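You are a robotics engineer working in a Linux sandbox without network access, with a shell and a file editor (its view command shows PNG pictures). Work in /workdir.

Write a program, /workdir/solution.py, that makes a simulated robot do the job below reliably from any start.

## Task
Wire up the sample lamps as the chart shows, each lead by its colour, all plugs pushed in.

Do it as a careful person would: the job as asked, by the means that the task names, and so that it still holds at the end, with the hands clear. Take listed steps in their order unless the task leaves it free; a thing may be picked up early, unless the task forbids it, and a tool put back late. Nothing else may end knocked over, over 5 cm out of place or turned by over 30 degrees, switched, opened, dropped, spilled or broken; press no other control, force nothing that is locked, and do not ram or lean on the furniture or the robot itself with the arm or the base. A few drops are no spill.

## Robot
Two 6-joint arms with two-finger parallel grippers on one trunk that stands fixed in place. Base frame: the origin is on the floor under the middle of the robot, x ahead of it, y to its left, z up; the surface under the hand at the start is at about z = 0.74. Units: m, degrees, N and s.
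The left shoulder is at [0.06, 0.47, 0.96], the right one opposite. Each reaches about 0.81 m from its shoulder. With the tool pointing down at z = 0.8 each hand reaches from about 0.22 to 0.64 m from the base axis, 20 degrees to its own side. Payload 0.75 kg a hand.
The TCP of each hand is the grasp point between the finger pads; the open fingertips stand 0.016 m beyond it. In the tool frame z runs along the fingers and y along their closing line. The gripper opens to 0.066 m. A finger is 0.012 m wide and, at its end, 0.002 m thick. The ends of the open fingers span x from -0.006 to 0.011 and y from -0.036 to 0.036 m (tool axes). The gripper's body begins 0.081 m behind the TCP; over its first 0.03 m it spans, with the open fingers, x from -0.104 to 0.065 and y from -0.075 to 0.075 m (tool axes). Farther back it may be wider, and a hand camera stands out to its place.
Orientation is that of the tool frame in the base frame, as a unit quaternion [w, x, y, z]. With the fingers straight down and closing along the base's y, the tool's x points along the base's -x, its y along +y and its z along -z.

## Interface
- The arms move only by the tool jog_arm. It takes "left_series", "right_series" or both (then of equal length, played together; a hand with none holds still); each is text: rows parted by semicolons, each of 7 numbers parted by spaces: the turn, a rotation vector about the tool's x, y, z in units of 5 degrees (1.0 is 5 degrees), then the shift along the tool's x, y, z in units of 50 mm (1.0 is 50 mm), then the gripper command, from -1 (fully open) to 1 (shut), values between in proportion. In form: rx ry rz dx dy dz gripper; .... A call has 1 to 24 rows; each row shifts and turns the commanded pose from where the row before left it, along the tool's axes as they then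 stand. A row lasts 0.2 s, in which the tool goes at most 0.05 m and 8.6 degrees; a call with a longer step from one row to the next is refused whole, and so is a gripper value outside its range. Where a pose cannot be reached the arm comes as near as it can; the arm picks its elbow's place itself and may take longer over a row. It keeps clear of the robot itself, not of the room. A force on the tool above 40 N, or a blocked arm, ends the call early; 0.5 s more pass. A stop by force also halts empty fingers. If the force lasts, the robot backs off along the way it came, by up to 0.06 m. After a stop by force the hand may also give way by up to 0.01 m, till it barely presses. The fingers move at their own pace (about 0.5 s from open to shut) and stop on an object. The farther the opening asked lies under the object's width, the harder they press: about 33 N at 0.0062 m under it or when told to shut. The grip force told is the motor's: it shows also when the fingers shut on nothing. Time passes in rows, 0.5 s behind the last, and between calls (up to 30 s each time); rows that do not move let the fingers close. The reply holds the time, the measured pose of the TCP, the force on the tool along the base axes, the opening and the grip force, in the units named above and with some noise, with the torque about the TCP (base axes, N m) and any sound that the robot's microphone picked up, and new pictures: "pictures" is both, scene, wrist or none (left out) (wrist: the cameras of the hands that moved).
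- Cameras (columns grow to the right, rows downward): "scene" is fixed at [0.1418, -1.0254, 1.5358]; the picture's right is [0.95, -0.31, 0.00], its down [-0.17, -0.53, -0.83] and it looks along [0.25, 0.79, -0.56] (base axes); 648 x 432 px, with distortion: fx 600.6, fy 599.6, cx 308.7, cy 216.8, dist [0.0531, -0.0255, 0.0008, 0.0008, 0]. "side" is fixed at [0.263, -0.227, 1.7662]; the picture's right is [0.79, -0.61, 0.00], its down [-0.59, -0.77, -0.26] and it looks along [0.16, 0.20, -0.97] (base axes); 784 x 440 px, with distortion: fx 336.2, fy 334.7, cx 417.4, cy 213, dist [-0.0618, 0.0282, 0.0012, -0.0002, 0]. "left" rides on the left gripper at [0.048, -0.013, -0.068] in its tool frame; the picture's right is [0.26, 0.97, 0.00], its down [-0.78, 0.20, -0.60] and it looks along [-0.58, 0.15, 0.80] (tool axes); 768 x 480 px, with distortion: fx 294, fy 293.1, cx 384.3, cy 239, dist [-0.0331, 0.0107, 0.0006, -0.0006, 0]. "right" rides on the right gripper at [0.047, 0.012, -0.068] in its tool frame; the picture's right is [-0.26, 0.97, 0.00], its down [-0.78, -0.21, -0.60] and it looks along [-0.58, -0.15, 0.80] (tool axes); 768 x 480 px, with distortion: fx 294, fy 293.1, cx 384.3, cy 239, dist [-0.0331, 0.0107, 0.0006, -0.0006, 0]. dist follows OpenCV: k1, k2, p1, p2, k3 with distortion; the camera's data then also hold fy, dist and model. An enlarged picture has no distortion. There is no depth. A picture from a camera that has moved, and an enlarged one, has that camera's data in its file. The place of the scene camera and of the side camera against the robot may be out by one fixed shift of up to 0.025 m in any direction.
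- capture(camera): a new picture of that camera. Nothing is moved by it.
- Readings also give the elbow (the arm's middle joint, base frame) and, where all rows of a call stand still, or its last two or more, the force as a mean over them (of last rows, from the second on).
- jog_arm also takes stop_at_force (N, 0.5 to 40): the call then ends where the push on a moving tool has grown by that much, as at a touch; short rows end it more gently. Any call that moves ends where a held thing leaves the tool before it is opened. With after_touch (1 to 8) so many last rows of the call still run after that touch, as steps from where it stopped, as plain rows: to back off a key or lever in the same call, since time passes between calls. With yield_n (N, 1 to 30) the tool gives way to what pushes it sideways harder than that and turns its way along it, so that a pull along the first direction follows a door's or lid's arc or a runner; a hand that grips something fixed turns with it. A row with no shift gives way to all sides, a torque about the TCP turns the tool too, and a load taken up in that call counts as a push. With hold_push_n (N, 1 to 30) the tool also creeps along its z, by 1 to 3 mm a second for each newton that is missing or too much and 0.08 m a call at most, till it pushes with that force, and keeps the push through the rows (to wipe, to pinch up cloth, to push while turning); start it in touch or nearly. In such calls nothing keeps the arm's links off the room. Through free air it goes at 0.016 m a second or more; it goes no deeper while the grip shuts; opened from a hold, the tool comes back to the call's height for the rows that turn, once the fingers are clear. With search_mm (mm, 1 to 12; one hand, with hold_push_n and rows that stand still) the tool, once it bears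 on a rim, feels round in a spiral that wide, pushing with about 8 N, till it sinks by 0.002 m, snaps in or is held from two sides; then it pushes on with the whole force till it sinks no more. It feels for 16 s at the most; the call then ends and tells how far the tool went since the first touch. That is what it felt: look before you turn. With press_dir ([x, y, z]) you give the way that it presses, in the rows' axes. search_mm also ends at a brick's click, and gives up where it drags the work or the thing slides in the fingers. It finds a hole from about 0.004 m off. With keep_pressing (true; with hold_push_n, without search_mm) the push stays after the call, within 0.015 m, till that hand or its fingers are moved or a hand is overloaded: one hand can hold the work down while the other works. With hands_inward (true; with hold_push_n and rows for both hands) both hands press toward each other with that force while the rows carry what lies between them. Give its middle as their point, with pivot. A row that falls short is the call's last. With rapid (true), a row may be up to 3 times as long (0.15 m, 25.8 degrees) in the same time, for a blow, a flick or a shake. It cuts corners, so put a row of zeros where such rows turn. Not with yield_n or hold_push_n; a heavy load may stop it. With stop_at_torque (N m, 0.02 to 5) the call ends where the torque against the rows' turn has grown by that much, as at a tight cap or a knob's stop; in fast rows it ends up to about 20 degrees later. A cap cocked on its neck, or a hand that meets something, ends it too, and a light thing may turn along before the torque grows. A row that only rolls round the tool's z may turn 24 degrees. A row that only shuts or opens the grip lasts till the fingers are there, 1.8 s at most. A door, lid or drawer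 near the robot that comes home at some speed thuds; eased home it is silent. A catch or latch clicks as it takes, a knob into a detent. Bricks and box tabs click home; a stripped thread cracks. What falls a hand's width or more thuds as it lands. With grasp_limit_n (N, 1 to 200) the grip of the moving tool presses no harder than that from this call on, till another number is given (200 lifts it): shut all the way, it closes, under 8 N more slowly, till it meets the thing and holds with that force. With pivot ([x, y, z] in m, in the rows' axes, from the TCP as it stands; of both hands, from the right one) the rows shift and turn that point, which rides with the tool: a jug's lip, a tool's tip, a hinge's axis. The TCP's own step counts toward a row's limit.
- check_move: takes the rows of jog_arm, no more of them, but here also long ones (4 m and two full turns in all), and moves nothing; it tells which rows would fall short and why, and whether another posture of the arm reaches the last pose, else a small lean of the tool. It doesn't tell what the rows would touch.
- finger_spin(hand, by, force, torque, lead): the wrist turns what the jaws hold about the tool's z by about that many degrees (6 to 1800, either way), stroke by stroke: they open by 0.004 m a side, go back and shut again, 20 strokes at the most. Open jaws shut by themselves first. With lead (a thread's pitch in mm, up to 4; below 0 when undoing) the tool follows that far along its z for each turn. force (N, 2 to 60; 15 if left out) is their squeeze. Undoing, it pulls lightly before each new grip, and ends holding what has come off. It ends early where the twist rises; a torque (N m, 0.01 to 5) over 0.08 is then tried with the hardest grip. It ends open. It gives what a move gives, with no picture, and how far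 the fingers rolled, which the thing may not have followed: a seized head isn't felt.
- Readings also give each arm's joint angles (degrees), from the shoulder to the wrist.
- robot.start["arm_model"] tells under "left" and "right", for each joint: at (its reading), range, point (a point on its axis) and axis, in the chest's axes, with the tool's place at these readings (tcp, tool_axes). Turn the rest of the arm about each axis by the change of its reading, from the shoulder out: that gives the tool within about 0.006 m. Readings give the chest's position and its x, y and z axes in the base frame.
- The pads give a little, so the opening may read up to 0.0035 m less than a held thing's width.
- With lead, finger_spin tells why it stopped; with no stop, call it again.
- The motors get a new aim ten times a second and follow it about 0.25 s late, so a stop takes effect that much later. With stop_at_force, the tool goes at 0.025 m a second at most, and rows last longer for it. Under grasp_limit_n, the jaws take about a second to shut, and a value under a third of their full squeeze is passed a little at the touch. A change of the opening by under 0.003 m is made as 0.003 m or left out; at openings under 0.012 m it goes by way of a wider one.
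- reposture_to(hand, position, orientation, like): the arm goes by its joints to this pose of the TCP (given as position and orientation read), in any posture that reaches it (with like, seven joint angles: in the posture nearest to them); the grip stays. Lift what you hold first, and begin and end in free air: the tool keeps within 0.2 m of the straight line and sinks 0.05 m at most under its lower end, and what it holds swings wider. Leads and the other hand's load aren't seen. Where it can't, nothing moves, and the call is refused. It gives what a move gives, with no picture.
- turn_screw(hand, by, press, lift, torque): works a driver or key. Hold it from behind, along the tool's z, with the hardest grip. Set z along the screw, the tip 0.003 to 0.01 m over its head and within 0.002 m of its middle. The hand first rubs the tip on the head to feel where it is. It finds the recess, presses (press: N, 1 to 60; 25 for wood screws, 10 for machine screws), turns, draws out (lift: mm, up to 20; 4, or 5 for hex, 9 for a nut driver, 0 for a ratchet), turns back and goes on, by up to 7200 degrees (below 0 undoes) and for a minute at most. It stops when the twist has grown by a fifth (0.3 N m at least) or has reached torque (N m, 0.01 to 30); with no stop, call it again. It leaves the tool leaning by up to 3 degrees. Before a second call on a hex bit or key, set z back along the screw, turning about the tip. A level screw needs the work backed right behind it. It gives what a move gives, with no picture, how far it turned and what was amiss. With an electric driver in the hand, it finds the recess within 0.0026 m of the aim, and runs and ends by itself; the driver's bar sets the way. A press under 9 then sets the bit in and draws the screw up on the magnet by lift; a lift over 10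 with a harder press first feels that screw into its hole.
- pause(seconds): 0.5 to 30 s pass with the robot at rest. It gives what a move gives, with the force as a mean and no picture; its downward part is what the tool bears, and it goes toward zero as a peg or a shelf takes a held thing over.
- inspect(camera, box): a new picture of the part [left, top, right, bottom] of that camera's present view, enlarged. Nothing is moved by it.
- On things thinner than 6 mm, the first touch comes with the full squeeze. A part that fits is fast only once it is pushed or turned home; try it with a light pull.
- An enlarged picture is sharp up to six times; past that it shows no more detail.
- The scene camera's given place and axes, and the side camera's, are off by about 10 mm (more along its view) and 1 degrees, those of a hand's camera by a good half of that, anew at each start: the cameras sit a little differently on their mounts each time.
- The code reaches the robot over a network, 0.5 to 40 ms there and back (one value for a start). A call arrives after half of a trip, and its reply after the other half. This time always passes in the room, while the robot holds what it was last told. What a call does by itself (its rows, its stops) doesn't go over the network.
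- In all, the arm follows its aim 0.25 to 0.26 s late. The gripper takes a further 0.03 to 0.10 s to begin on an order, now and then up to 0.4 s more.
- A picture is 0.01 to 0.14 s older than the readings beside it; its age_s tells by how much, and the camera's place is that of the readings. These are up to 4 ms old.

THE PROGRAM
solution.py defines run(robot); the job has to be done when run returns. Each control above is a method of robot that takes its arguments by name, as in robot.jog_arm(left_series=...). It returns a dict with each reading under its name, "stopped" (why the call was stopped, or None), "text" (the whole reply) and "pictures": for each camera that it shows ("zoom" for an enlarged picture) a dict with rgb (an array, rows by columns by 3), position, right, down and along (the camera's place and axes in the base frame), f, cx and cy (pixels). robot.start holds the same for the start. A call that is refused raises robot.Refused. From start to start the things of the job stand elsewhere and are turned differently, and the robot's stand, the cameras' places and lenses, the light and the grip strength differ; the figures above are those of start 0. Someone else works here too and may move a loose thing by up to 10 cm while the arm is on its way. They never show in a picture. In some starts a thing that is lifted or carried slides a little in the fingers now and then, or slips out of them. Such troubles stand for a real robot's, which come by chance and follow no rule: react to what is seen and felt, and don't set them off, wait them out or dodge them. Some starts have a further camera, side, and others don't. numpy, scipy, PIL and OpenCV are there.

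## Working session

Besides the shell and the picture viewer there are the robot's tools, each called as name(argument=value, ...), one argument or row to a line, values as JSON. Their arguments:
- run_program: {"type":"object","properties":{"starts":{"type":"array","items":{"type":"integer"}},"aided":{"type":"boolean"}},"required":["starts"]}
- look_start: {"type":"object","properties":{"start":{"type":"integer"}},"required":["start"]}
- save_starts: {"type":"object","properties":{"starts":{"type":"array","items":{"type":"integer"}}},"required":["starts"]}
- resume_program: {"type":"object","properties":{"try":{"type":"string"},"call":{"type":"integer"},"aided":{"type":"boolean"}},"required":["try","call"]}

Start 0 reads:
time_s: 0.0
left_position: [0.3087, 0.1742, 1.105]
left_orientation: [-0.003, 0.0, 1.0, 0.004]
left_wrist_force: [-0.9, 0.2, 0.2]
left_ft_torque: [0.02, -0.01, -0.01]
left_finger_gap: 0.066
left_grasp_force: 0.0
left_joint angles: [49.9, 6.5, 0.0, 73.2, 0.0, 100.9, 49.8]
left_elbow: [0.1202, 0.3989, 1.251]
right_position: [0.328, -0.1328, 0.9925]
right_orientation: [-0.003, 0.0, 1.0, -0.005]
right_wrist_force: [0.7, 0.6, 0.7]
right_ft_torque: [-0.02, -0.01, 0.03]
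right_finger_gap: 0.066
right_grasp_force: 0.1
right_joint angles: [51.6, 15.2, 0.0, 82.8, 0.0, 82.7, 51.5]
right_elbow: [0.1453, -0.3631, 1.234]
chest position: [-0.0002, -0.0001, 0.96]
chest axes: [[1.0, -0.0002, 0.0], [0.0002, 1.0, 0.0], [0.0, 0.0, 1.0]]
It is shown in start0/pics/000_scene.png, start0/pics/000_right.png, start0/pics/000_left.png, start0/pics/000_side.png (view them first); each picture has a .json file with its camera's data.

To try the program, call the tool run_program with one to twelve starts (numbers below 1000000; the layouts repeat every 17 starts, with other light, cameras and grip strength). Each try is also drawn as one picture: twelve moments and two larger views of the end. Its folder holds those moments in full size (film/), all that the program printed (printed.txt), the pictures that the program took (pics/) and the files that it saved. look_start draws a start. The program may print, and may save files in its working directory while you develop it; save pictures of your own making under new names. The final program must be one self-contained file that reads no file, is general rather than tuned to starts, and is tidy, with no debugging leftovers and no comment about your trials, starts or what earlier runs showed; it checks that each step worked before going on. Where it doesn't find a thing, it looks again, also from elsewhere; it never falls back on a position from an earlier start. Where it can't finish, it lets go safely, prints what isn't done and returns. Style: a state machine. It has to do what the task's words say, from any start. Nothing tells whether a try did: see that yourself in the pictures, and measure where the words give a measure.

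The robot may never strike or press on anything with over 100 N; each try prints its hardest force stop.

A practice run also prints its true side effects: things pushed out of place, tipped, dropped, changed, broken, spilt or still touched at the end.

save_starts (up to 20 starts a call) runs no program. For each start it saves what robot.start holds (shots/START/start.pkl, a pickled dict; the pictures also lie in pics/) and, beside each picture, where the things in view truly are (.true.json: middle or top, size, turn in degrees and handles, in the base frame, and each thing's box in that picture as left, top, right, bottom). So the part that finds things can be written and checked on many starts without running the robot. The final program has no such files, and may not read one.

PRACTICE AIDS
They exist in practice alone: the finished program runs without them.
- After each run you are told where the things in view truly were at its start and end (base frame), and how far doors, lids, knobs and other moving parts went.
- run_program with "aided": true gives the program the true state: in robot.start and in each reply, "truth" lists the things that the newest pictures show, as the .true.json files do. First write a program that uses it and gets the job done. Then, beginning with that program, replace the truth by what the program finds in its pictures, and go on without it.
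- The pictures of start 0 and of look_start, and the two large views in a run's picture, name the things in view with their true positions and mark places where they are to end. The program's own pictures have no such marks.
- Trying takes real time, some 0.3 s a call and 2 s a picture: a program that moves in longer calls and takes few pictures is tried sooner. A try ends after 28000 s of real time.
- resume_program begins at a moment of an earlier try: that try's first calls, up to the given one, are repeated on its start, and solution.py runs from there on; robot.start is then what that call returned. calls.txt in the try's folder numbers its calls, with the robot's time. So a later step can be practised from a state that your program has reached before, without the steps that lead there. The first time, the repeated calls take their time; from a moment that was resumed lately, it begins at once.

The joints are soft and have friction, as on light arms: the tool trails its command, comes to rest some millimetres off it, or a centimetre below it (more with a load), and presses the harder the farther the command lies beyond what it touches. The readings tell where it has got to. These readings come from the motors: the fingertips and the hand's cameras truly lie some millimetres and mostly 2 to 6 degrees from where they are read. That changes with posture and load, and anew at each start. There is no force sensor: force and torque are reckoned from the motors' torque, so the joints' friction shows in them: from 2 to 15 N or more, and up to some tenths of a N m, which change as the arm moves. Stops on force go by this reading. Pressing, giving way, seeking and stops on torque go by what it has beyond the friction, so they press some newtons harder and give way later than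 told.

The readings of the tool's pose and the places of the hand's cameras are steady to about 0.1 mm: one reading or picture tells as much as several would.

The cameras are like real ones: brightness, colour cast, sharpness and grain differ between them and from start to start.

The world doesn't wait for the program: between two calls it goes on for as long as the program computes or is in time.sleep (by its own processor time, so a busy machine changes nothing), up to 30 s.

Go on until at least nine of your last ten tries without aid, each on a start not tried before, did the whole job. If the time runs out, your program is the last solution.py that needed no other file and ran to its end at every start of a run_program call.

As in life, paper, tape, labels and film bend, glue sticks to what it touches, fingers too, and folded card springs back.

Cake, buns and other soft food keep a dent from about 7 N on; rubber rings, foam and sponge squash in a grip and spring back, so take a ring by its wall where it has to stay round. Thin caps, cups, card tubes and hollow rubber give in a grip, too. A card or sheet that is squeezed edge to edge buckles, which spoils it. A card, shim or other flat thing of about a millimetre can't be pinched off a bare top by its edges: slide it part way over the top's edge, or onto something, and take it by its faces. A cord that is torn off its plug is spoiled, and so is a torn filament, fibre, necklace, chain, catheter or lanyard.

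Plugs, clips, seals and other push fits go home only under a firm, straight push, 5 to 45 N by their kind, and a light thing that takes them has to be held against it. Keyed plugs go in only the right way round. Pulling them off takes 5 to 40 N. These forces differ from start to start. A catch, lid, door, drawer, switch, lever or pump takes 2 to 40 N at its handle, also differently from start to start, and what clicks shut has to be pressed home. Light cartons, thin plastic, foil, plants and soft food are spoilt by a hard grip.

```bash
cd /workdir && ls -laR . | head -50 && cat start0/pics/*.json && nproc && free -g && python3 -c "import cv2, numpy, scipy; print(cv2.__version__, numpy.__version__, scipy.__version__)"; python3 --version; pip list 2>/dev/null
```

```text
.:
total 16
drwxr-xr-x  4 agent agent 4096 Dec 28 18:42 .
drwxr-xr-x 22 root  root  4096 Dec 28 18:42 ..
drwxr-xr-x  2 agent agent 4096 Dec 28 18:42 pics
drwxr-xr-x  3 agent agent 4096 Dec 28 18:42 start0

./pics:
total 8
drwxr-xr-x 2 agent agent 4096 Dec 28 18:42 .
drwxr-xr-x 4 agent agent 4096 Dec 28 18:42 ..

./start0:
total 12
drwxr-xr-x 3 agent agent 4096 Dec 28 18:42 .
drwxr-xr-x 4 agent agent 4096 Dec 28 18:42 ..
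drwxr-xr-x 2 agent agent 4096 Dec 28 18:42 pics

./start0/pics:
total 1860
drwxr-xr-x 2 agent agent   4096 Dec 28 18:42 .
drwxr-xr-x 3 agent agent   4096 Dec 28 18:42 ..
-rw-r--r-- 1 agent agent    276 Jan  1  1970 000_left.json
-rw-r--r-- 1 agent agent 512305 Jan  1  1970 000_left.png
-rw-r--r-- 1 agent agent    279 Jan  1  1970 000_right.json
-rw-r--r-- 1 agent agent 459563 Jan  1  1970 000_right.png
-rw-r--r-- 1 agent agent    276 Jan  1  1970 000_scene.json
-rw-r--r-- 1 agent agent 445400 Jan  1  1970 000_scene.png
-rw-r--r-- 1 agent agent    275 Jan  1  1970 000_side.json
-rw-r--r-- 1 agent agent 451447 Jan  1  1970 000_side.png
{"position": [0.2609, 0.1609, 1.1734], "right": [-0.2547, 0.9669, 0.0114], "down": [0.7794, 0.1983, 0.5943], "along": [0.5724, 0.1601, -0.8042], "f": 294.0, "cx": 384.3, "cy": 239.0, "fy": 293.1, "dist": [-0.0331, 0.0107, 0.0006, -0.0006, 0], "model": "radial", "age_s": 0.07}{"position": [0.2804, -0.1191, 1.061], "right": [0.2558, 0.9667, -0.0098], "down": [0.7795, -0.2002, 0.5936], "along": [0.5719, -0.1595, -0.8047], "f": 294.0, "cx": 384.3, "cy": 239.0, "fy": 293.1, "dist": [-0.0331, 0.0107, 0.0006, -0.0006, 0], "model": "radial", "age_s": 0.073}{"position": [0.1418, -1.0254, 1.5358], "right": [0.9519, -0.3064, 0.0], "down": [-0.1713, -0.5321, -0.8292], "along": [0.2541, 0.7893, -0.559], "f": 600.6, "cx": 308.7, "cy": 216.8, "fy": 599.6, "dist": [0.0531, -0.0255, 0.0008, 0.0008, 0], "model": "radial", "age_s": 0.098}{"position": [0.263, -0.227, 1.7662], "right": [0.7939, -0.6081, 0.0], "down": [-0.5877, -0.7673, -0.2565], "along": [0.156, 0.2036, -0.9666], "f": 336.2, "cx": 417.4, "cy": 213.0, "fy": 334.7, "dist": [-0.0618, 0.0282, 0.0012, -0.0002, 0], "model": "radial", "age_s": 0.097}2
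               total        used        free      shared  buff/cache   available
Mem:               3           0           3           0           0           3
Swap:              0           0           0
4.12.0 2.3.5 1.16.1
Python 3.13.15
```

View /workdir/start0/pics/000_scene.png

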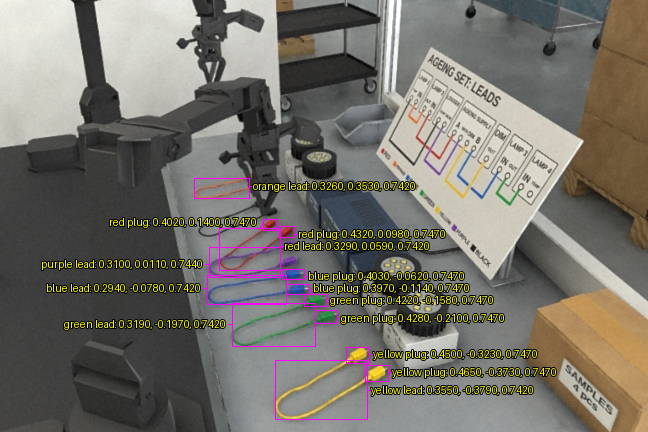

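View /workdir/start0/pics/000_right.png

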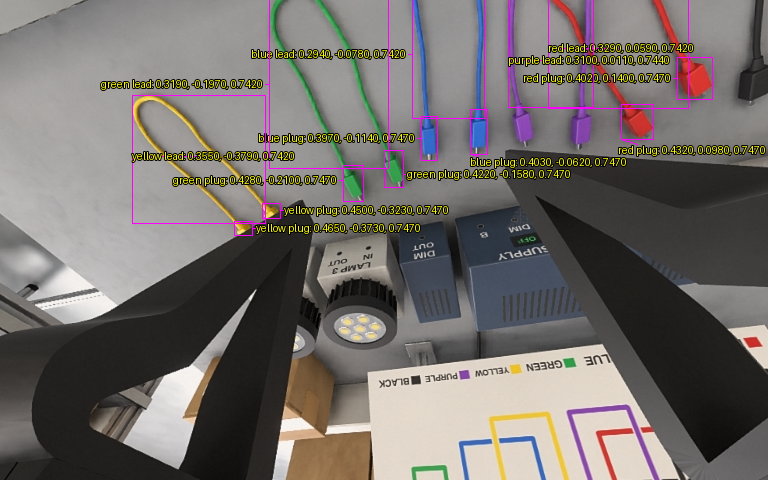

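View /workdir/start0/pics/000_left.png

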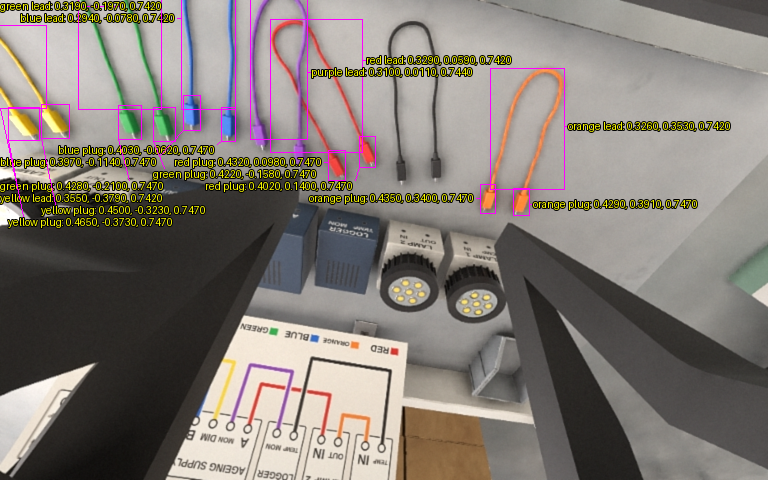

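View /workdir/start0/pics/000_side.png

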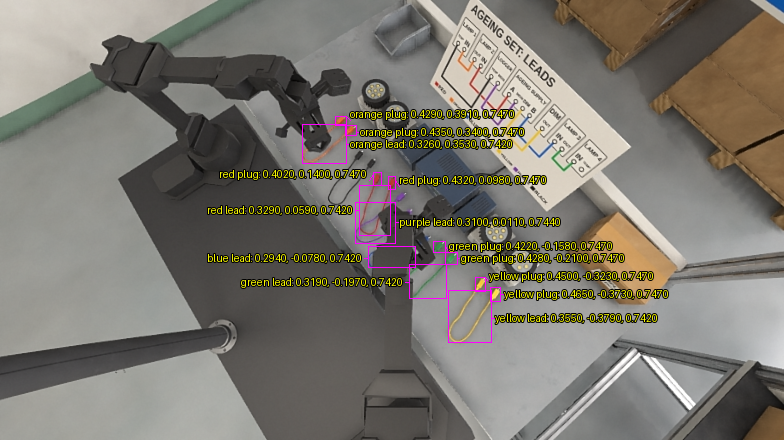

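save_starts(
  starts=[0,1,2,3,4,5,6,7,8,9,10,11,12,13,14,15,16],
)

```text
shots/0: start.pkl, pics/000_scene.true.json, pics/000_right.true.json, pics/000_left.true.json, pics/000_side.true.json
shots/1: start.pkl, pics/000_scene.true.json, pics/000_right.true.json, pics/000_left.true.json, pics/000_side.true.json
shots/2: start.pkl, pics/000_scene.true.json, pics/000_right.true.json, pics/000_left.true.json, pics/000_side.true.json
shots/3: start.pkl, pics/000_scene.true.json, pics/000_right.true.json, pics/000_left.true.json, pics/000_side.true.json
shots/4: start.pkl, pics/000_scene.true.json, pics/000_right.true.json, pics/000_left.true.json, pics/000_side.true.json
shots/5: start.pkl, pics/000_scene.true.json, pics/000_right.true.json, pics/000_left.true.json, pics/000_side.true.json
shots/6: start.pkl, pics/000_scene.true.json, pics/000_right.true.json, pics/000_left.true.json, pics/000_side.true.json
shots/7: start.pkl, pics/000_scene.true.json, pics/000_right.true.json, pics/000_left.true.json, pics/000_side.true.json
shots/8: start.pkl, pics/000_scene.true.json, pics/000_right.true.json, pics/000_left.true.json, pics/000_side.true.json
shots/9: start.pkl, pics/000_scene.true.json, pics/000_right.true.json, pics/000_left.true.json, pics/000_side.true.json
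shots/10: start.pkl, pics/000_scene.true.json, pics/000_right.true.json, pics/000_left.true.json, pics/000_side.true.json
shots/11: start.pkl, pics/000_scene.true.json, pics/000_right.true.json, pics/000_left.true.json, pics/000_side.true.json
shots/12: start.pkl, pics/000_scene.true.json, pics/000_right.true.json, pics/000_left.true.json, pics/000_side.true.json
shots/13: start.pkl, pics/000_scene.true.json, pics/000_right.true.json, pics/000_left.true.json, pics/000_side.true.json
shots/14: start.pkl, pics/000_scene.true.json, pics/000_right.true.json, pics/000_left.true.json, pics/000_side.true.json
shots/15: start.pkl, pics/000_scene.true.json, pics/000_right.true.json, pics/000_left.true.json, pics/000_side.true.json
shots/16: start.pkl, pics/000_scene.true.json, pics/000_right.true.json, pics/000_left.true.json, pics/000_side.true.json
```

```bash
cd /workdir && ls -R shots/0 && python3 -c "
import pickle
d=pickle.load(open('shots/0/start.pkl','rb'))
for k,v in d.items():
    if k=='pictures':
        for kk,vv in v.items():
            print(kk,{a:(b.shape if hasattr(b,'shape') else b) for a,b in vv.items()})
    else: print(k,':',v)
"; for f in shots/0/pics/*.true.json; do echo $f; cat $f; echo; done
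```

```text
shots/0:
pics
start.pkl

shots/0/pics:
000_left.json
000_left.png
000_left.true.json
000_right.json
000_right.png
000_right.true.json
000_scene.json
000_scene.png
000_scene.true.json
000_side.json
000_side.png
000_side.true.json
stopped : None
text : time_s: 0.0
left_position: [0.3087, 0.1742, 1.105]
left_orientation: [-0.003, 0.0, 1.0, 0.004]
left_wrist_force: [-0.9, 0.2, 0.2]
left_ft_torque: [0.02, -0.01, -0.01]
left_finger_gap: 0.066
left_grasp_force: 0.0
left_joint angles: [49.9, 6.5, 0.0, 73.2, 0.0, 100.9, 49.8]
left_elbow: [0.1202, 0.3989, 1.251]
right_position: [0.328, -0.1328, 0.9925]
right_orientation: [-0.003, 0.0, 1.0, -0.005]
right_wrist_force: [0.7, 0.6, 0.7]
right_ft_torque: [-0.02, -0.01, 0.03]
right_finger_gap: 0.066
right_grasp_force: 0.1
right_joint angles: [51.6, 15.2, 0.0, 82.8, 0.0, 82.7, 51.5]
right_elbow: [0.1453, -0.3631, 1.234]
chest position: [-0.0002, -0.0001, 0.96]
chest axes: [[1.0, -0.0002, 0.0], [0.0002, 1.0, 0.0], [0.0, 0.0, 1.0]]
time_s : 0.0
left_position : [0.3087, 0.1742, 1.105]
left_orientation : [-0.003, 0.0, 1.0, 0.004]
left_wrist_force : [-0.9, 0.2, 0.2]
left_ft_torque : [0.02, -0.01, -0.01]
left_finger_gap : 0.066
left_grasp_force : 0.0
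left_joint angles : [49.9, 6.5, 0.0, 73.2, 0.0, 100.9, 49.8]
left_elbow : [0.1202, 0.3989, 1.251]
right_position : [0.328, -0.1328, 0.9925]
right_orientation : [-0.003, 0.0, 1.0, -0.005]
right_wrist_force : [0.7, 0.6, 0.7]
right_ft_torque : [-0.02, -0.01, 0.03]
right_finger_gap : 0.066
right_grasp_force : 0.1
right_joint angles : [51.6, 15.2, 0.0, 82.8, 0.0, 82.7, 51.5]
right_elbow : [0.1453, -0.3631, 1.234]
chest position : [-0.0002, -0.0001, 0.96]
chest axes : [[1.0, -0.0002, 0.0], [0.0002, 1.0, 0.0], [0.0, 0.0, 1.0]]
scene {'position': (3,), 'right': (3,), 'down': (3,), 'along': (3,), 'f': 600.6, 'cx': 308.7, 'cy': 216.8, 'fy': 599.6, 'dist': (5,), 'model': 'radial', 'age_s': 0.098, 'rgb': (432, 648, 3)}
right {'position': (3,), 'right': (3,), 'down': (3,), 'along': (3,), 'f': 294.0, 'cx': 384.3, 'cy': 239.0, 'fy': 293.1, 'dist': (5,), 'model': 'radial', 'age_s': 0.073, 'rgb': (480, 768, 3)}
left {'position': (3,), 'right': (3,), 'down': (3,), 'along': (3,), 'f': 294.0, 'cx': 384.3, 'cy': 239.0, 'fy': 293.1, 'dist': (5,), 'model': 'radial', 'age_s': 0.07, 'rgb': (480, 768, 3)}
side {'position': (3,), 'right': (3,), 'down': (3,), 'along': (3,), 'f': 336.2, 'cx': 417.4, 'cy': 213.0, 'fy': 334.7, 'dist': (5,), 'model': 'radial', 'age_s': 0.097, 'rgb': (440, 784, 3)}
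arm_model : {'left': {'at': [49.93, 6.54, 0.0, 73.18, -0.02, 100.93, 49.85], 'range': [[-175.0, 175.0], [-104.0, 70.0], [0.0, 0.0], [2.0, 178.0], [-175.0, 175.0], [-105.0, 126.0], [-175.0, 175.0]], 'point': [[0.06, 0.47, -0.0481], [0.06, 0.47, 0.0], [0.06, 0.47, 0.0], [0.1201, 0.3986, 0.2913], [0.2467, 0.248, 0.327], [0.3101, 0.1727, 0.3448], [0.3093, 0.1736, 0.2401]], 'axis': [[0.0, 0.0, -1.0], [0.7653, 0.6437, 0.0], [0.0, 0.0, 0.0], [0.7653, 0.6437, 0.0], [-0.6334, 0.753, -0.1785], [0.7652, 0.6437, 0.0003], [0.0071, -0.0088, 0.9999]], 'slides': [False, False, False, False, False, False, False], 'tcp': [0.3087, 0.1745, 0.1451], 'tool_axes': [[-1.0, 0.0006, 0.0063], [0.0006, 1.0, 0.0088], [-0.0063, 0.0088, -0.9999]]}, 'right': {'at': [51.55, 15.21, 0.0, 82.76, -0.01, 82.74, 51.46], 'range': [[-175.0, 175.0], [-104.0, 70.0], [0.0, 0.0], [2.0, 178.0], [-175.0, 175.0], [-105.0, 126.0], [-175.0, 175.0]], 'point': [[0.06, -0.47, -0.048], [0.06, -0.47, 0.0], [0.06, -0.47, 0.0], [0.1447, -0.3634, 0.2739], [0.2678, -0.2082, 0.2462], [0.3294, -0.1307, 0.2323], [0.3286, -0.1317, 0.1276]], 'axis': [[0.0, 0.0, 1.0], [-0.7832, 0.6218, 0.0], [0.0, 0.0, 0.0], [-0.7832, 0.6218, 0.0], [0.6158, 0.7756, -0.1386], [-0.7832, 0.6218, -0.0002], [-0.0076, -0.0098, -0.9999]], 'slides': [False, False, False, False, False, False, False], 'tcp': [0.328, -0.1326, 0.0326], 'tool_axes': [[-1.0, -0.0008, 0.0068], [-0.0009, 1.0, -0.0098], [-0.0068, -0.0098, -0.9999]]}}
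shots/0/pics/000_left.true.json
{"time_s": 0.0, "things": [{"name": "red lead", "centre": [0.329, 0.059, 0.742], "corners": [[0.414, 0.086, 0.747], [0.384, 0.128, 0.747], [0.263, 0.036, 0.742], [0.285, 0.002, 0.742]], "top_z": 0.747, "box": [270, 19, 362, 152]}, {"name": "red plug", "centre": [0.402, 0.14, 0.747], "size": [0.014, 0.014, 0.048], "yaw": -56.0, "tilt": 90, "foot_top_z": [0.74, 0.754], "box": [359, 136, 375, 167]}, {"name": "red plug", "centre": [0.432, 0.098, 0.747], "size": [0.014, 0.014, 0.048], "yaw": -55.0, "tilt": 90, "foot_top_z": [0.74, 0.754], "box": [328, 150, 345, 180]}, {"name": "orange lead", "centre": [0.326, 0.353, 0.742], "corners": [[0.414, 0.337, 0.747], [0.408, 0.389, 0.747], [0.257, 0.366, 0.742], [0.26, 0.331, 0.742]], "top_z": 0.747, "box": [490, 68, 564, 189]}, {"name": "orange plug", "centre": [0.429, 0.391, 0.747], "size": [0.014, 0.014, 0.048], "yaw": -83.0, "tilt": 90, "foot_top_z": [0.74, 0.754], "box": [513, 188, 529, 215]}, {"name": "orange plug", "centre": [0.435, 0.34, 0.747], "size": [0.014, 0.014, 0.048], "yaw": -83.0, "tilt": 90, "foot_top_z": [0.74, 0.754], "box": [480, 184, 495, 213]}, {"name": "blue lead", "centre": [0.294, -0.078, 0.742], "corners": [[0.381, -0.06, 0.747], [0.231, -0.052, 0.742], [0.228, -0.095, 0.742], [0.376, -0.112, 0.747]], "top_z": 0.747, "box": [181, -5, 235, 109]}, {"name": "blue plug", "centre": [0.403, -0.062, 0.747], "size": [0.014, 0.014, 0.048], "yaw": -96.0, "tilt": 90, "foot_top_z": [0.74, 0.754], "box": [221, 107, 235, 141]}, {"name": "blue plug", "centre": [0.397, -0.114, 0.747], "size": [0.014, 0.014, 0.048], "yaw": -96.0, "tilt": 90, "foot_top_z": [0.74, 0.754], "box": [183, 95, 200, 130]}, {"name": "green lead", "centre": [0.319, -0.197, 0.742], "corners": [[0.407, -0.212, 0.747], [0.4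, -0.161, 0.747], [0.248, -0.19, 0.742], [0.254, -0.226, 0.742]], "top_z": 0.747, "box": [78, -4, 161, 109]}, {"name": "green plug", "centre": [0.422, -0.158, 0.747], "size": [0.014, 0.014, 0.048], "yaw": -83.0, "tilt": 90, "foot_top_z": [0.74, 0.754], "box": [153, 107, 175, 141]}, {"name": "green plug", "centre": [0.428, -0.21, 0.747], "size": [0.014, 0.014, 0.048], "yaw": -83.0, "tilt": 90, "foot_top_z": [0.74, 0.754], "box": [118, 105, 141, 139]}, {"name": "yellow lead", "centre": [0.355, -0.379, 0.742], "corners": [[0.444, -0.379, 0.747], [0.429, -0.33, 0.747], [0.284, -0.378, 0.742], [0.294, -0.412, 0.742]], "top_z": 0.747, "box": [-10, 25, 46, 108]}, {"name": "yellow plug", "centre": [0.45, -0.323, 0.747], "size": [0.014, 0.014, 0.048], "yaw": -73.0, "tilt": 90, "foot_top_z": [0.74, 0.754], "box": [41, 104, 69, 138]}, {"name": "yellow plug", "centre": [0.465, -0.373, 0.747], "size": [0.014, 0.014, 0.048], "yaw": -73.0, "tilt": 90, "foot_top_z": [0.74, 0.754], "box": [8, 107, 39, 140]}, {"name": "purple lead", "centre": [0.31, 0.011, 0.744], "corners": [[0.386, -0.02, 0.747], [0.403, 0.041, 0.748], [0.245, 0.036, 0.745], [0.244, -0.002, 0.742]], "top_z": 0.748, "box": [250, -5, 307, 139]}]}
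shots/0/pics/000_right.true.json
{"time_s": 0.0, "things": [{"name": "red lead", "centre": [0.329, 0.059, 0.742], "corners": [[0.414, 0.086, 0.747], [0.384, 0.128, 0.747], [0.263, 0.036, 0.742], [0.285, 0.002, 0.742]], "top_z": 0.747, "box": [548, -4, 688, 108]}, {"name": "red plug", "centre": [0.402, 0.14, 0.747], "size": [0.014, 0.014, 0.048], "yaw": -56.0, "tilt": 90, "foot_top_z": [0.74, 0.754], "box": [677, 57, 712, 99]}, {"name": "red plug", "centre": [0.432, 0.098, 0.747], "size": [0.014, 0.014, 0.048], "yaw": -55.0, "tilt": 90, "foot_top_z": [0.74, 0.754], "box": [621, 104, 653, 139]}, {"name": "orange lead", "centre": [0.326, 0.353, 0.742], "corners": [[0.414, 0.337, 0.747], [0.408, 0.389, 0.747], [0.257, 0.366, 0.742], [0.26, 0.331, 0.742]], "top_z": 0.747}, {"name": "orange plug", "centre": [0.429, 0.391, 0.747], "size": [0.014, 0.014, 0.048], "yaw": -83.0, "tilt": 90, "foot_top_z": [0.74, 0.754]}, {"name": "orange plug", "centre": [0.435, 0.34, 0.747], "size": [0.014, 0.014, 0.048], "yaw": -83.0, "tilt": 90, "foot_top_z": [0.74, 0.754]}, {"name": "blue lead", "centre": [0.294, -0.078, 0.742], "corners": [[0.381, -0.06, 0.747], [0.231, -0.052, 0.742], [0.228, -0.095, 0.742], [0.376, -0.112, 0.747]], "top_z": 0.747, "box": [412, -5, 484, 118]}, {"name": "blue plug", "centre": [0.403, -0.062, 0.747], "size": [0.014, 0.014, 0.048], "yaw": -96.0, "tilt": 90, "foot_top_z": [0.74, 0.754], "box": [470, 109, 487, 154]}, {"name": "blue plug", "centre": [0.397, -0.114, 0.747], "size": [0.014, 0.014, 0.048], "yaw": -96.0, "tilt": 90, "foot_top_z": [0.74, 0.754], "box": [421, 116, 437, 160]}, {"name": "green lead", "centre": [0.319, -0.197, 0.742], "corners": [[0.407, -0.212, 0.747], [0.4, -0.161, 0.747], [0.248, -0.19, 0.742], [0.254, -0.226, 0.742]], "top_z": 0.747, "box":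 [269, -5, 388, 168]}, {"name": "green plug", "centre": [0.422, -0.158, 0.747], "size": [0.014, 0.014, 0.048], "yaw": -83.0, "tilt": 90, "foot_top_z": [0.74, 0.754], "box": [384, 150, 403, 187]}, {"name": "green plug", "centre": [0.428, -0.21, 0.747], "size": [0.014, 0.014, 0.048], "yaw": -83.0, "tilt": 90, "foot_top_z": [0.74, 0.754], "box": [343, 165, 363, 201]}, {"name": "yellow lead", "centre": [0.355, -0.379, 0.742], "corners": [[0.444, -0.379, 0.747], [0.429, -0.33, 0.747], [0.284, -0.378, 0.742], [0.294, -0.412, 0.742]], "top_z": 0.747, "box": [132, 95, 265, 223]}, {"name": "yellow plug", "centre": [0.45, -0.323, 0.747], "size": [0.014, 0.014, 0.048], "yaw": -73.0, "tilt": 90, "foot_top_z": [0.74, 0.754], "box": [262, 203, 280, 218]}, {"name": "yellow plug", "centre": [0.465, -0.373, 0.747], "size": [0.014, 0.014, 0.048], "yaw": -73.0, "tilt": 90, "foot_top_z": [0.74, 0.754], "box": [234, 221, 252, 235]}, {"name": "purple lead", "centre": [0.31, 0.011, 0.744], "corners": [[0.386, -0.02, 0.747], [0.403, 0.041, 0.748], [0.245, 0.036, 0.745], [0.244, -0.002, 0.742]], "top_z": 0.748, "box": [508, -5, 593, 107]}]}
shots/0/pics/000_scene.true.json
{"time_s": 0.0, "things": [{"name": "red lead", "centre": [0.329, 0.059, 0.742], "corners": [[0.414, 0.086, 0.747], [0.384, 0.128, 0.747], [0.263, 0.036, 0.742], [0.285, 0.002, 0.742]], "top_z": 0.747, "box": [219, 228, 280, 270]}, {"name": "red plug", "centre": [0.402, 0.14, 0.747], "size": [0.014, 0.014, 0.048], "yaw": -56.0, "tilt": 90, "foot_top_z": [0.74, 0.754], "box": [263, 219, 277, 230]}, {"name": "red plug", "centre": [0.432, 0.098, 0.747], "size": [0.014, 0.014, 0.048], "yaw": -55.0, "tilt": 90, "foot_top_z": [0.74, 0.754], "box": [279, 226, 294, 237]}, {"name": "orange lead", "centre": [0.326, 0.353, 0.742], "corners":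 [[0.414, 0.337, 0.747], [0.408, 0.389, 0.747], [0.257, 0.366, 0.742], [0.26, 0.331, 0.742]], "top_z": 0.747, "box": [194, 178, 249, 198]}, {"name": "orange plug", "centre": [0.429, 0.391, 0.747], "size": [0.014, 0.014, 0.048], "yaw": -83.0, "tilt": 90, "foot_top_z": [0.74, 0.754]}, {"name": "orange plug", "centre": [0.435, 0.34, 0.747], "size": [0.014, 0.014, 0.048], "yaw": -83.0, "tilt": 90, "foot_top_z": [0.74, 0.754]}, {"name": "blue lead", "centre": [0.294, -0.078, 0.742], "corners": [[0.381, -0.06, 0.747], [0.231, -0.052, 0.742], [0.228, -0.095, 0.742], [0.376, -0.112, 0.747]], "top_z": 0.747, "box": [207, 275, 286, 304]}, {"name": "blue plug", "centre": [0.403, -0.062, 0.747], "size": [0.014, 0.014, 0.048], "yaw": -96.0, "tilt": 90, "foot_top_z": [0.74, 0.754], "box": [282, 269, 304, 279]}, {"name": "blue plug", "centre": [0.397, -0.114, 0.747], "size": [0.014, 0.014, 0.048], "yaw": -96.0, "tilt": 90, "foot_top_z": [0.74, 0.754], "box": [286, 284, 309, 294]}, {"name": "green lead", "centre": [0.319, -0.197, 0.742], "corners": [[0.407, -0.212, 0.747], [0.4, -0.161, 0.747], [0.248, -0.19, 0.742], [0.254, -0.226, 0.742]], "top_z": 0.747, "box": [232, 303, 315, 346]}, {"name": "green plug", "centre": [0.422, -0.158, 0.747], "size": [0.014, 0.014, 0.048], "yaw": -83.0, "tilt": 90, "foot_top_z": [0.74, 0.754], "box": [304, 294, 326, 306]}, {"name": "green plug", "centre": [0.428, -0.21, 0.747], "size": [0.014, 0.014, 0.048], "yaw": -83.0, "tilt": 90, "foot_top_z": [0.74, 0.754], "box": [315, 310, 337, 323]}, {"name": "yellow lead", "centre": [0.355, -0.379, 0.742], "corners": [[0.444, -0.379, 0.747], [0.429, -0.33, 0.747], [0.284, -0.378, 0.742], [0.294, -0.412, 0.742]], "top_z": 0.747, "box": [275, 360, 367, 419]}, {"name": "yellow plug", "centre": [0.45, -0.323, 0.747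], "size": [0.014, 0.014, 0.048], "yaw": -73.0, "tilt": 90, "foot_top_z": [0.74, 0.754], "box": [346, 347, 369, 363]}, {"name": "yellow plug", "centre": [0.465, -0.373, 0.747], "size": [0.014, 0.014, 0.048], "yaw": -73.0, "tilt": 90, "foot_top_z": [0.74, 0.754], "box": [365, 365, 388, 381]}, {"name": "purple lead", "centre": [0.31, 0.011, 0.744], "corners": [[0.386, -0.02, 0.747], [0.403, 0.041, 0.748], [0.245, 0.036, 0.745], [0.244, -0.002, 0.742]], "top_z": 0.748, "box": [209, 247, 280, 277]}]}
shots/0/pics/000_side.true.json
{"time_s": 0.0, "things": [{"name": "red lead", "centre": [0.329, 0.059, 0.742], "corners": [[0.414, 0.086, 0.747], [0.384, 0.128, 0.747], [0.263, 0.036, 0.742], [0.285, 0.002, 0.742]], "top_z": 0.747, "box": [359, 185, 390, 235]}, {"name": "red plug", "centre": [0.402, 0.14, 0.747], "size": [0.014, 0.014, 0.048], "yaw": -56.0, "tilt": 90, "foot_top_z": [0.74, 0.754], "box": [373, 172, 381, 185]}, {"name": "red plug", "centre": [0.432, 0.098, 0.747], "size": [0.014, 0.014, 0.048], "yaw": -55.0, "tilt": 90, "foot_top_z": [0.74, 0.754], "box": [388, 176, 395, 189]}, {"name": "orange lead", "centre": [0.326, 0.353, 0.742], "corners": [[0.414, 0.337, 0.747], [0.408, 0.389, 0.747], [0.257, 0.366, 0.742], [0.26, 0.331, 0.742]], "top_z": 0.747, "box": [302, 124, 346, 163]}, {"name": "orange plug", "centre": [0.429, 0.391, 0.747], "size": [0.014, 0.014, 0.048], "yaw": -83.0, "tilt": 90, "foot_top_z": [0.74, 0.754], "box": [335, 116, 346, 125]}, {"name": "orange plug", "centre": [0.435, 0.34, 0.747], "size": [0.014, 0.014, 0.048], "yaw": -83.0, "tilt": 90, "foot_top_z": [0.74, 0.754], "box": [345, 125, 356, 135]}, {"name": "blue lead", "centre": [0.294, -0.078, 0.742], "corners": [[0.381, -0.06, 0.747], [0.231, -0.052, 0.742], [0.228, -0.095, 0.742], [0.376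, -0.112, 0.747]], "top_z": 0.747, "box": [368, 246, 415, 267]}, {"name": "blue plug", "centre": [0.403, -0.062, 0.747], "size": [0.014, 0.014, 0.048], "yaw": -96.0, "tilt": 90, "foot_top_z": [0.74, 0.754]}, {"name": "blue plug", "centre": [0.397, -0.114, 0.747], "size": [0.014, 0.014, 0.048], "yaw": -96.0, "tilt": 90, "foot_top_z": [0.74, 0.754]}, {"name": "green lead", "centre": [0.319, -0.197, 0.742], "corners": [[0.407, -0.212, 0.747], [0.4, -0.161, 0.747], [0.248, -0.19, 0.742], [0.254, -0.226, 0.742]], "top_z": 0.747, "box": [409, 264, 446, 298]}, {"name": "green plug", "centre": [0.422, -0.158, 0.747], "size": [0.014, 0.014, 0.048], "yaw": -83.0, "tilt": 90, "foot_top_z": [0.74, 0.754], "box": [433, 241, 445, 252]}, {"name": "green plug", "centre": [0.428, -0.21, 0.747], "size": [0.014, 0.014, 0.048], "yaw": -83.0, "tilt": 90, "foot_top_z": [0.74, 0.754], "box": [445, 252, 457, 264]}, {"name": "yellow lead", "centre": [0.355, -0.379, 0.742], "corners": [[0.444, -0.379, 0.747], [0.429, -0.33, 0.747], [0.284, -0.378, 0.742], [0.294, -0.412, 0.742]], "top_z": 0.747, "box": [448, 290, 491, 342]}, {"name": "yellow plug", "centre": [0.45, -0.323, 0.747], "size": [0.014, 0.014, 0.048], "yaw": -73.0, "tilt": 90, "foot_top_z": [0.74, 0.754], "box": [475, 277, 485, 291]}, {"name": "yellow plug", "centre": [0.465, -0.373, 0.747], "size": [0.014, 0.014, 0.048], "yaw": -73.0, "tilt": 90, "foot_top_z": [0.74, 0.754], "box": [490, 287, 500, 301]}, {"name": "purple lead", "centre": [0.31, 0.011, 0.744], "corners": [[0.386, -0.02, 0.747], [0.403, 0.041, 0.748], [0.245, 0.036, 0.745], [0.244, -0.002, 0.742]], "top_z": 0.748, "box": [355, 202, 395, 243]}]}
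```

```bash
cd /workdir && mkdir -p v && python3 -c "
import pickle, numpy as np, cv2
for cam in ['scene','side','left','right']:
    ims=[]
    for s in range(17):
        d=pickle.load(open(f'shots/{s}/start.pkl','rb'))
        if cam in d['pictures']:
            im=d['pictures'][cam]['rgb'][:,:,::-1].copy()
            cv2.putText(im,str(s),(5,25),0,0.9,(0,255,255),2)
            ims.append(im)
    print(cam,[i.shape for i in ims])
    for k in range(0,len(ims),6):
        g=ims[k:k+6]
        g=[cv2.resize(i,(g[0].shape[1],g[0].shape[0])) for i in g]
        while len(g)<6: g.append(np.zeros_like(g[0]))
        cv2.imwrite(f'v/m_{cam}_{k//6}.png',np.vstack([np.hstack(g[i:i+2]) for i in (0,2,4)]))
for s in range(17):
    d=pickle.load(open(f'shots/{s}/start.pkl','rb'))
    print(s,d['left_position'],d['right_position'],d['chest position'],d['chest axes'][0], d['pictures']['scene']['position'],d['pictures']['scene']['f'],d['pictures']['left']['f'],d['arm_model']['left']['point'][1])
"
```

```text
scene [(432, 648, 3), (432, 648, 3), (432, 648, 3), (432, 648, 3), (432, 648, 3), (432, 648, 3), (432, 648, 3), (432, 648, 3), (432, 648, 3), (432, 648, 3), (432, 648, 3), (432, 648, 3), (432, 648, 3), (432, 648, 3), (432, 648, 3), (432, 648, 3), (432, 648, 3)]
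side [(440, 784, 3), (440, 784, 3), (440, 784, 3), (440, 784, 3), (440, 784, 3), (440, 784, 3), (440, 784, 3), (440, 784, 3), (440, 784, 3), (440, 784, 3), (440, 784, 3), (440, 784, 3), (440, 784, 3), (440, 784, 3), (440, 784, 3), (440, 784, 3), (440, 784, 3)]
left [(480, 768, 3), (480, 768, 3), (480, 768, 3), (480, 768, 3), (480, 768, 3), (480, 768, 3), (480, 768, 3), (480, 768, 3), (480, 768, 3), (480, 768, 3), (480, 768, 3), (480, 768, 3), (480, 768, 3), (480, 768, 3), (480, 768, 3), (480, 768, 3), (480, 768, 3)]
right [(480, 768, 3), (480, 768, 3), (480, 768, 3), (480, 768, 3), (480, 768, 3), (480, 768, 3), (480, 768, 3), (480, 768, 3), (480, 768, 3), (480, 768, 3), (480, 768, 3), (480, 768, 3), (480, 768, 3), (480, 768, 3), (480, 768, 3), (480, 768, 3), (480, 768, 3)]
0 [0.3087, 0.1742, 1.105] [0.328, -0.1328, 0.9925] [-0.0002, -0.0001, 0.96] [1.0, -0.0002, 0.0] [ 0.1418 -1.0254  1.5358] 600.6 294.0 [0.06, 0.47, 0.0]
1 [0.3747, 0.1861, 0.9922] [0.3332, -0.1187, 1.0303] [-0.0, 0.0, 0.96] [1.0, -0.0002, 0.0] [ 0.2453 -0.7103  1.4168] 468.6 294.0 [0.06, 0.47, 0.0]
2 [0.3463, 0.0742, 0.9911] [0.3633, -0.2539, 1.0789] [-0.0002, 0.0001, 0.96] [1.0, 0.0, 0.0] [ 0.1262 -0.7828  1.3918] 535.4 294.0 [0.06, 0.47, 0.0]
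3 [0.3329, 0.1207, 1.0153] [0.3791, -0.1754, 0.9928] [-0.0001, -0.0001, 0.96] [1.0, -0.0002, 0.0] [-0.4648 -0.9937  1.9258] 600.6 294.0 [0.06, 0.47, 0.0]
4 [0.3565, 0.2192, 1.068] [0.2694, -0.108, 1.0665] [-0.0001, 0.0001, 0.9602] [1.0, -0.0002, 0.0] [-0.0999  0.613   1.8701] 600.6 294.0 [0.06, 0.47, 0.0]
5 [0.3611, 0.2103, 1.0137] [0.3334, -0.1195, 0.9933] [0.0002, 0.0001, 0.96] [1.0, -0.0002, 0.0] [ 0.1377 -0.9784  1.6091] 600.6 294.0 [0.06, 0.47, 0.0]
6 [0.3232, 0.1457, 1.0521] [0.342, -0.0906, 0.9914] [0.0002, -0.0001, 0.96] [1.0, 0.0, 0.0] [-0.0235 -0.8347  2.2605] 600.6 294.0 [0.06, 0.47, 0.0]
7 [0.3295, 0.1276, 0.9919] [0.2649, -0.1183, 1.0888] [-0.0001, 0.0, 0.9599] [1.0, 0.0, 0.0] [ 0.221  -0.589   1.5926] 432.5 294.0 [0.06, 0.47, 0.0]
8 [0.3154, 0.161, 1.0587] [0.3352, -0.1134, 0.9927] [0.0, -0.0002, 0.9602] [1.0, -0.0002, 0.0] [-0.4236 -0.8723  2.0248] 600.6 294.0 [0.06, 0.47, 0.0]
9 [0.2961, 0.1941, 1.1064] [0.3497, -0.0535, 0.9905] [-0.0, -0.0001, 0.9601] [1.0, -0.0002, 0.0] [0.1157 0.7643 1.3485] 480.6 294.0 [0.06, 0.47, 0.0]
10 [0.3479, 0.2325, 1.0687] [0.2808, -0.0723, 1.0612] [0.0, 0.0001, 0.96] [1.0, -0.0002, 0.0] [ 0.2401 -0.6018  1.4851] 472.9 294.0 [0.06, 0.47, 0.0]
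11 [0.3276, 0.1345, 0.9921] [0.3342, -0.1172, 1.0476] [-0.0, 0.0, 0.96] [1.0, -0.0002, 0.0] [ 0.1748 -0.2229  1.7731] 363.5 294.0 [0.06, 0.47, 0.0]
12 [0.3909, 0.2898, 1.048] [0.3497, -0.0558, 0.9911] [-0.0002, -0.0001, 0.96] [1.0, 0.0, 0.0] [-0.2631 -0.6963  1.635 ] 600.6 294.0 [0.06, 0.47, 0.0]
13 [0.3324, 0.1216, 0.9926] [0.3759, -0.1816, 0.9921] [0.0, 0.0, 0.96] [1.0, 0.0, 0.0] [ 0.2189 -1.0288  1.6856] 600.6 294.0 [0.06, 0.47, 0.0]
14 [0.337, 0.1092, 1.0144] [0.3285, -0.1337, 1.0567] [-0.0, -0.0, 0.9599] [1.0, 0.0, 0.0] [0.1342 0.9804 1.5207] 600.6 294.0 [0.06, 0.47, 0.0]
15 [0.354, 0.2229, 1.0282] [0.35, -0.0536, 0.9906] [-0.0001, 0.0001, 0.96] [1.0, -0.0002, 0.0] [ 0.0794 -0.3805  1.6218] 400.2 294.0 [0.06, 0.47, 0.0]
16 [0.2735, 0.0976, 1.0779] [0.436, -0.3025, 1.0252] [0.0, -0.0, 0.96] [1.0, 0.0, 0.0] [ 0.1643 -0.7604  1.4158] 480.6 294.0 [0.06, 0.47, 0.0]
```

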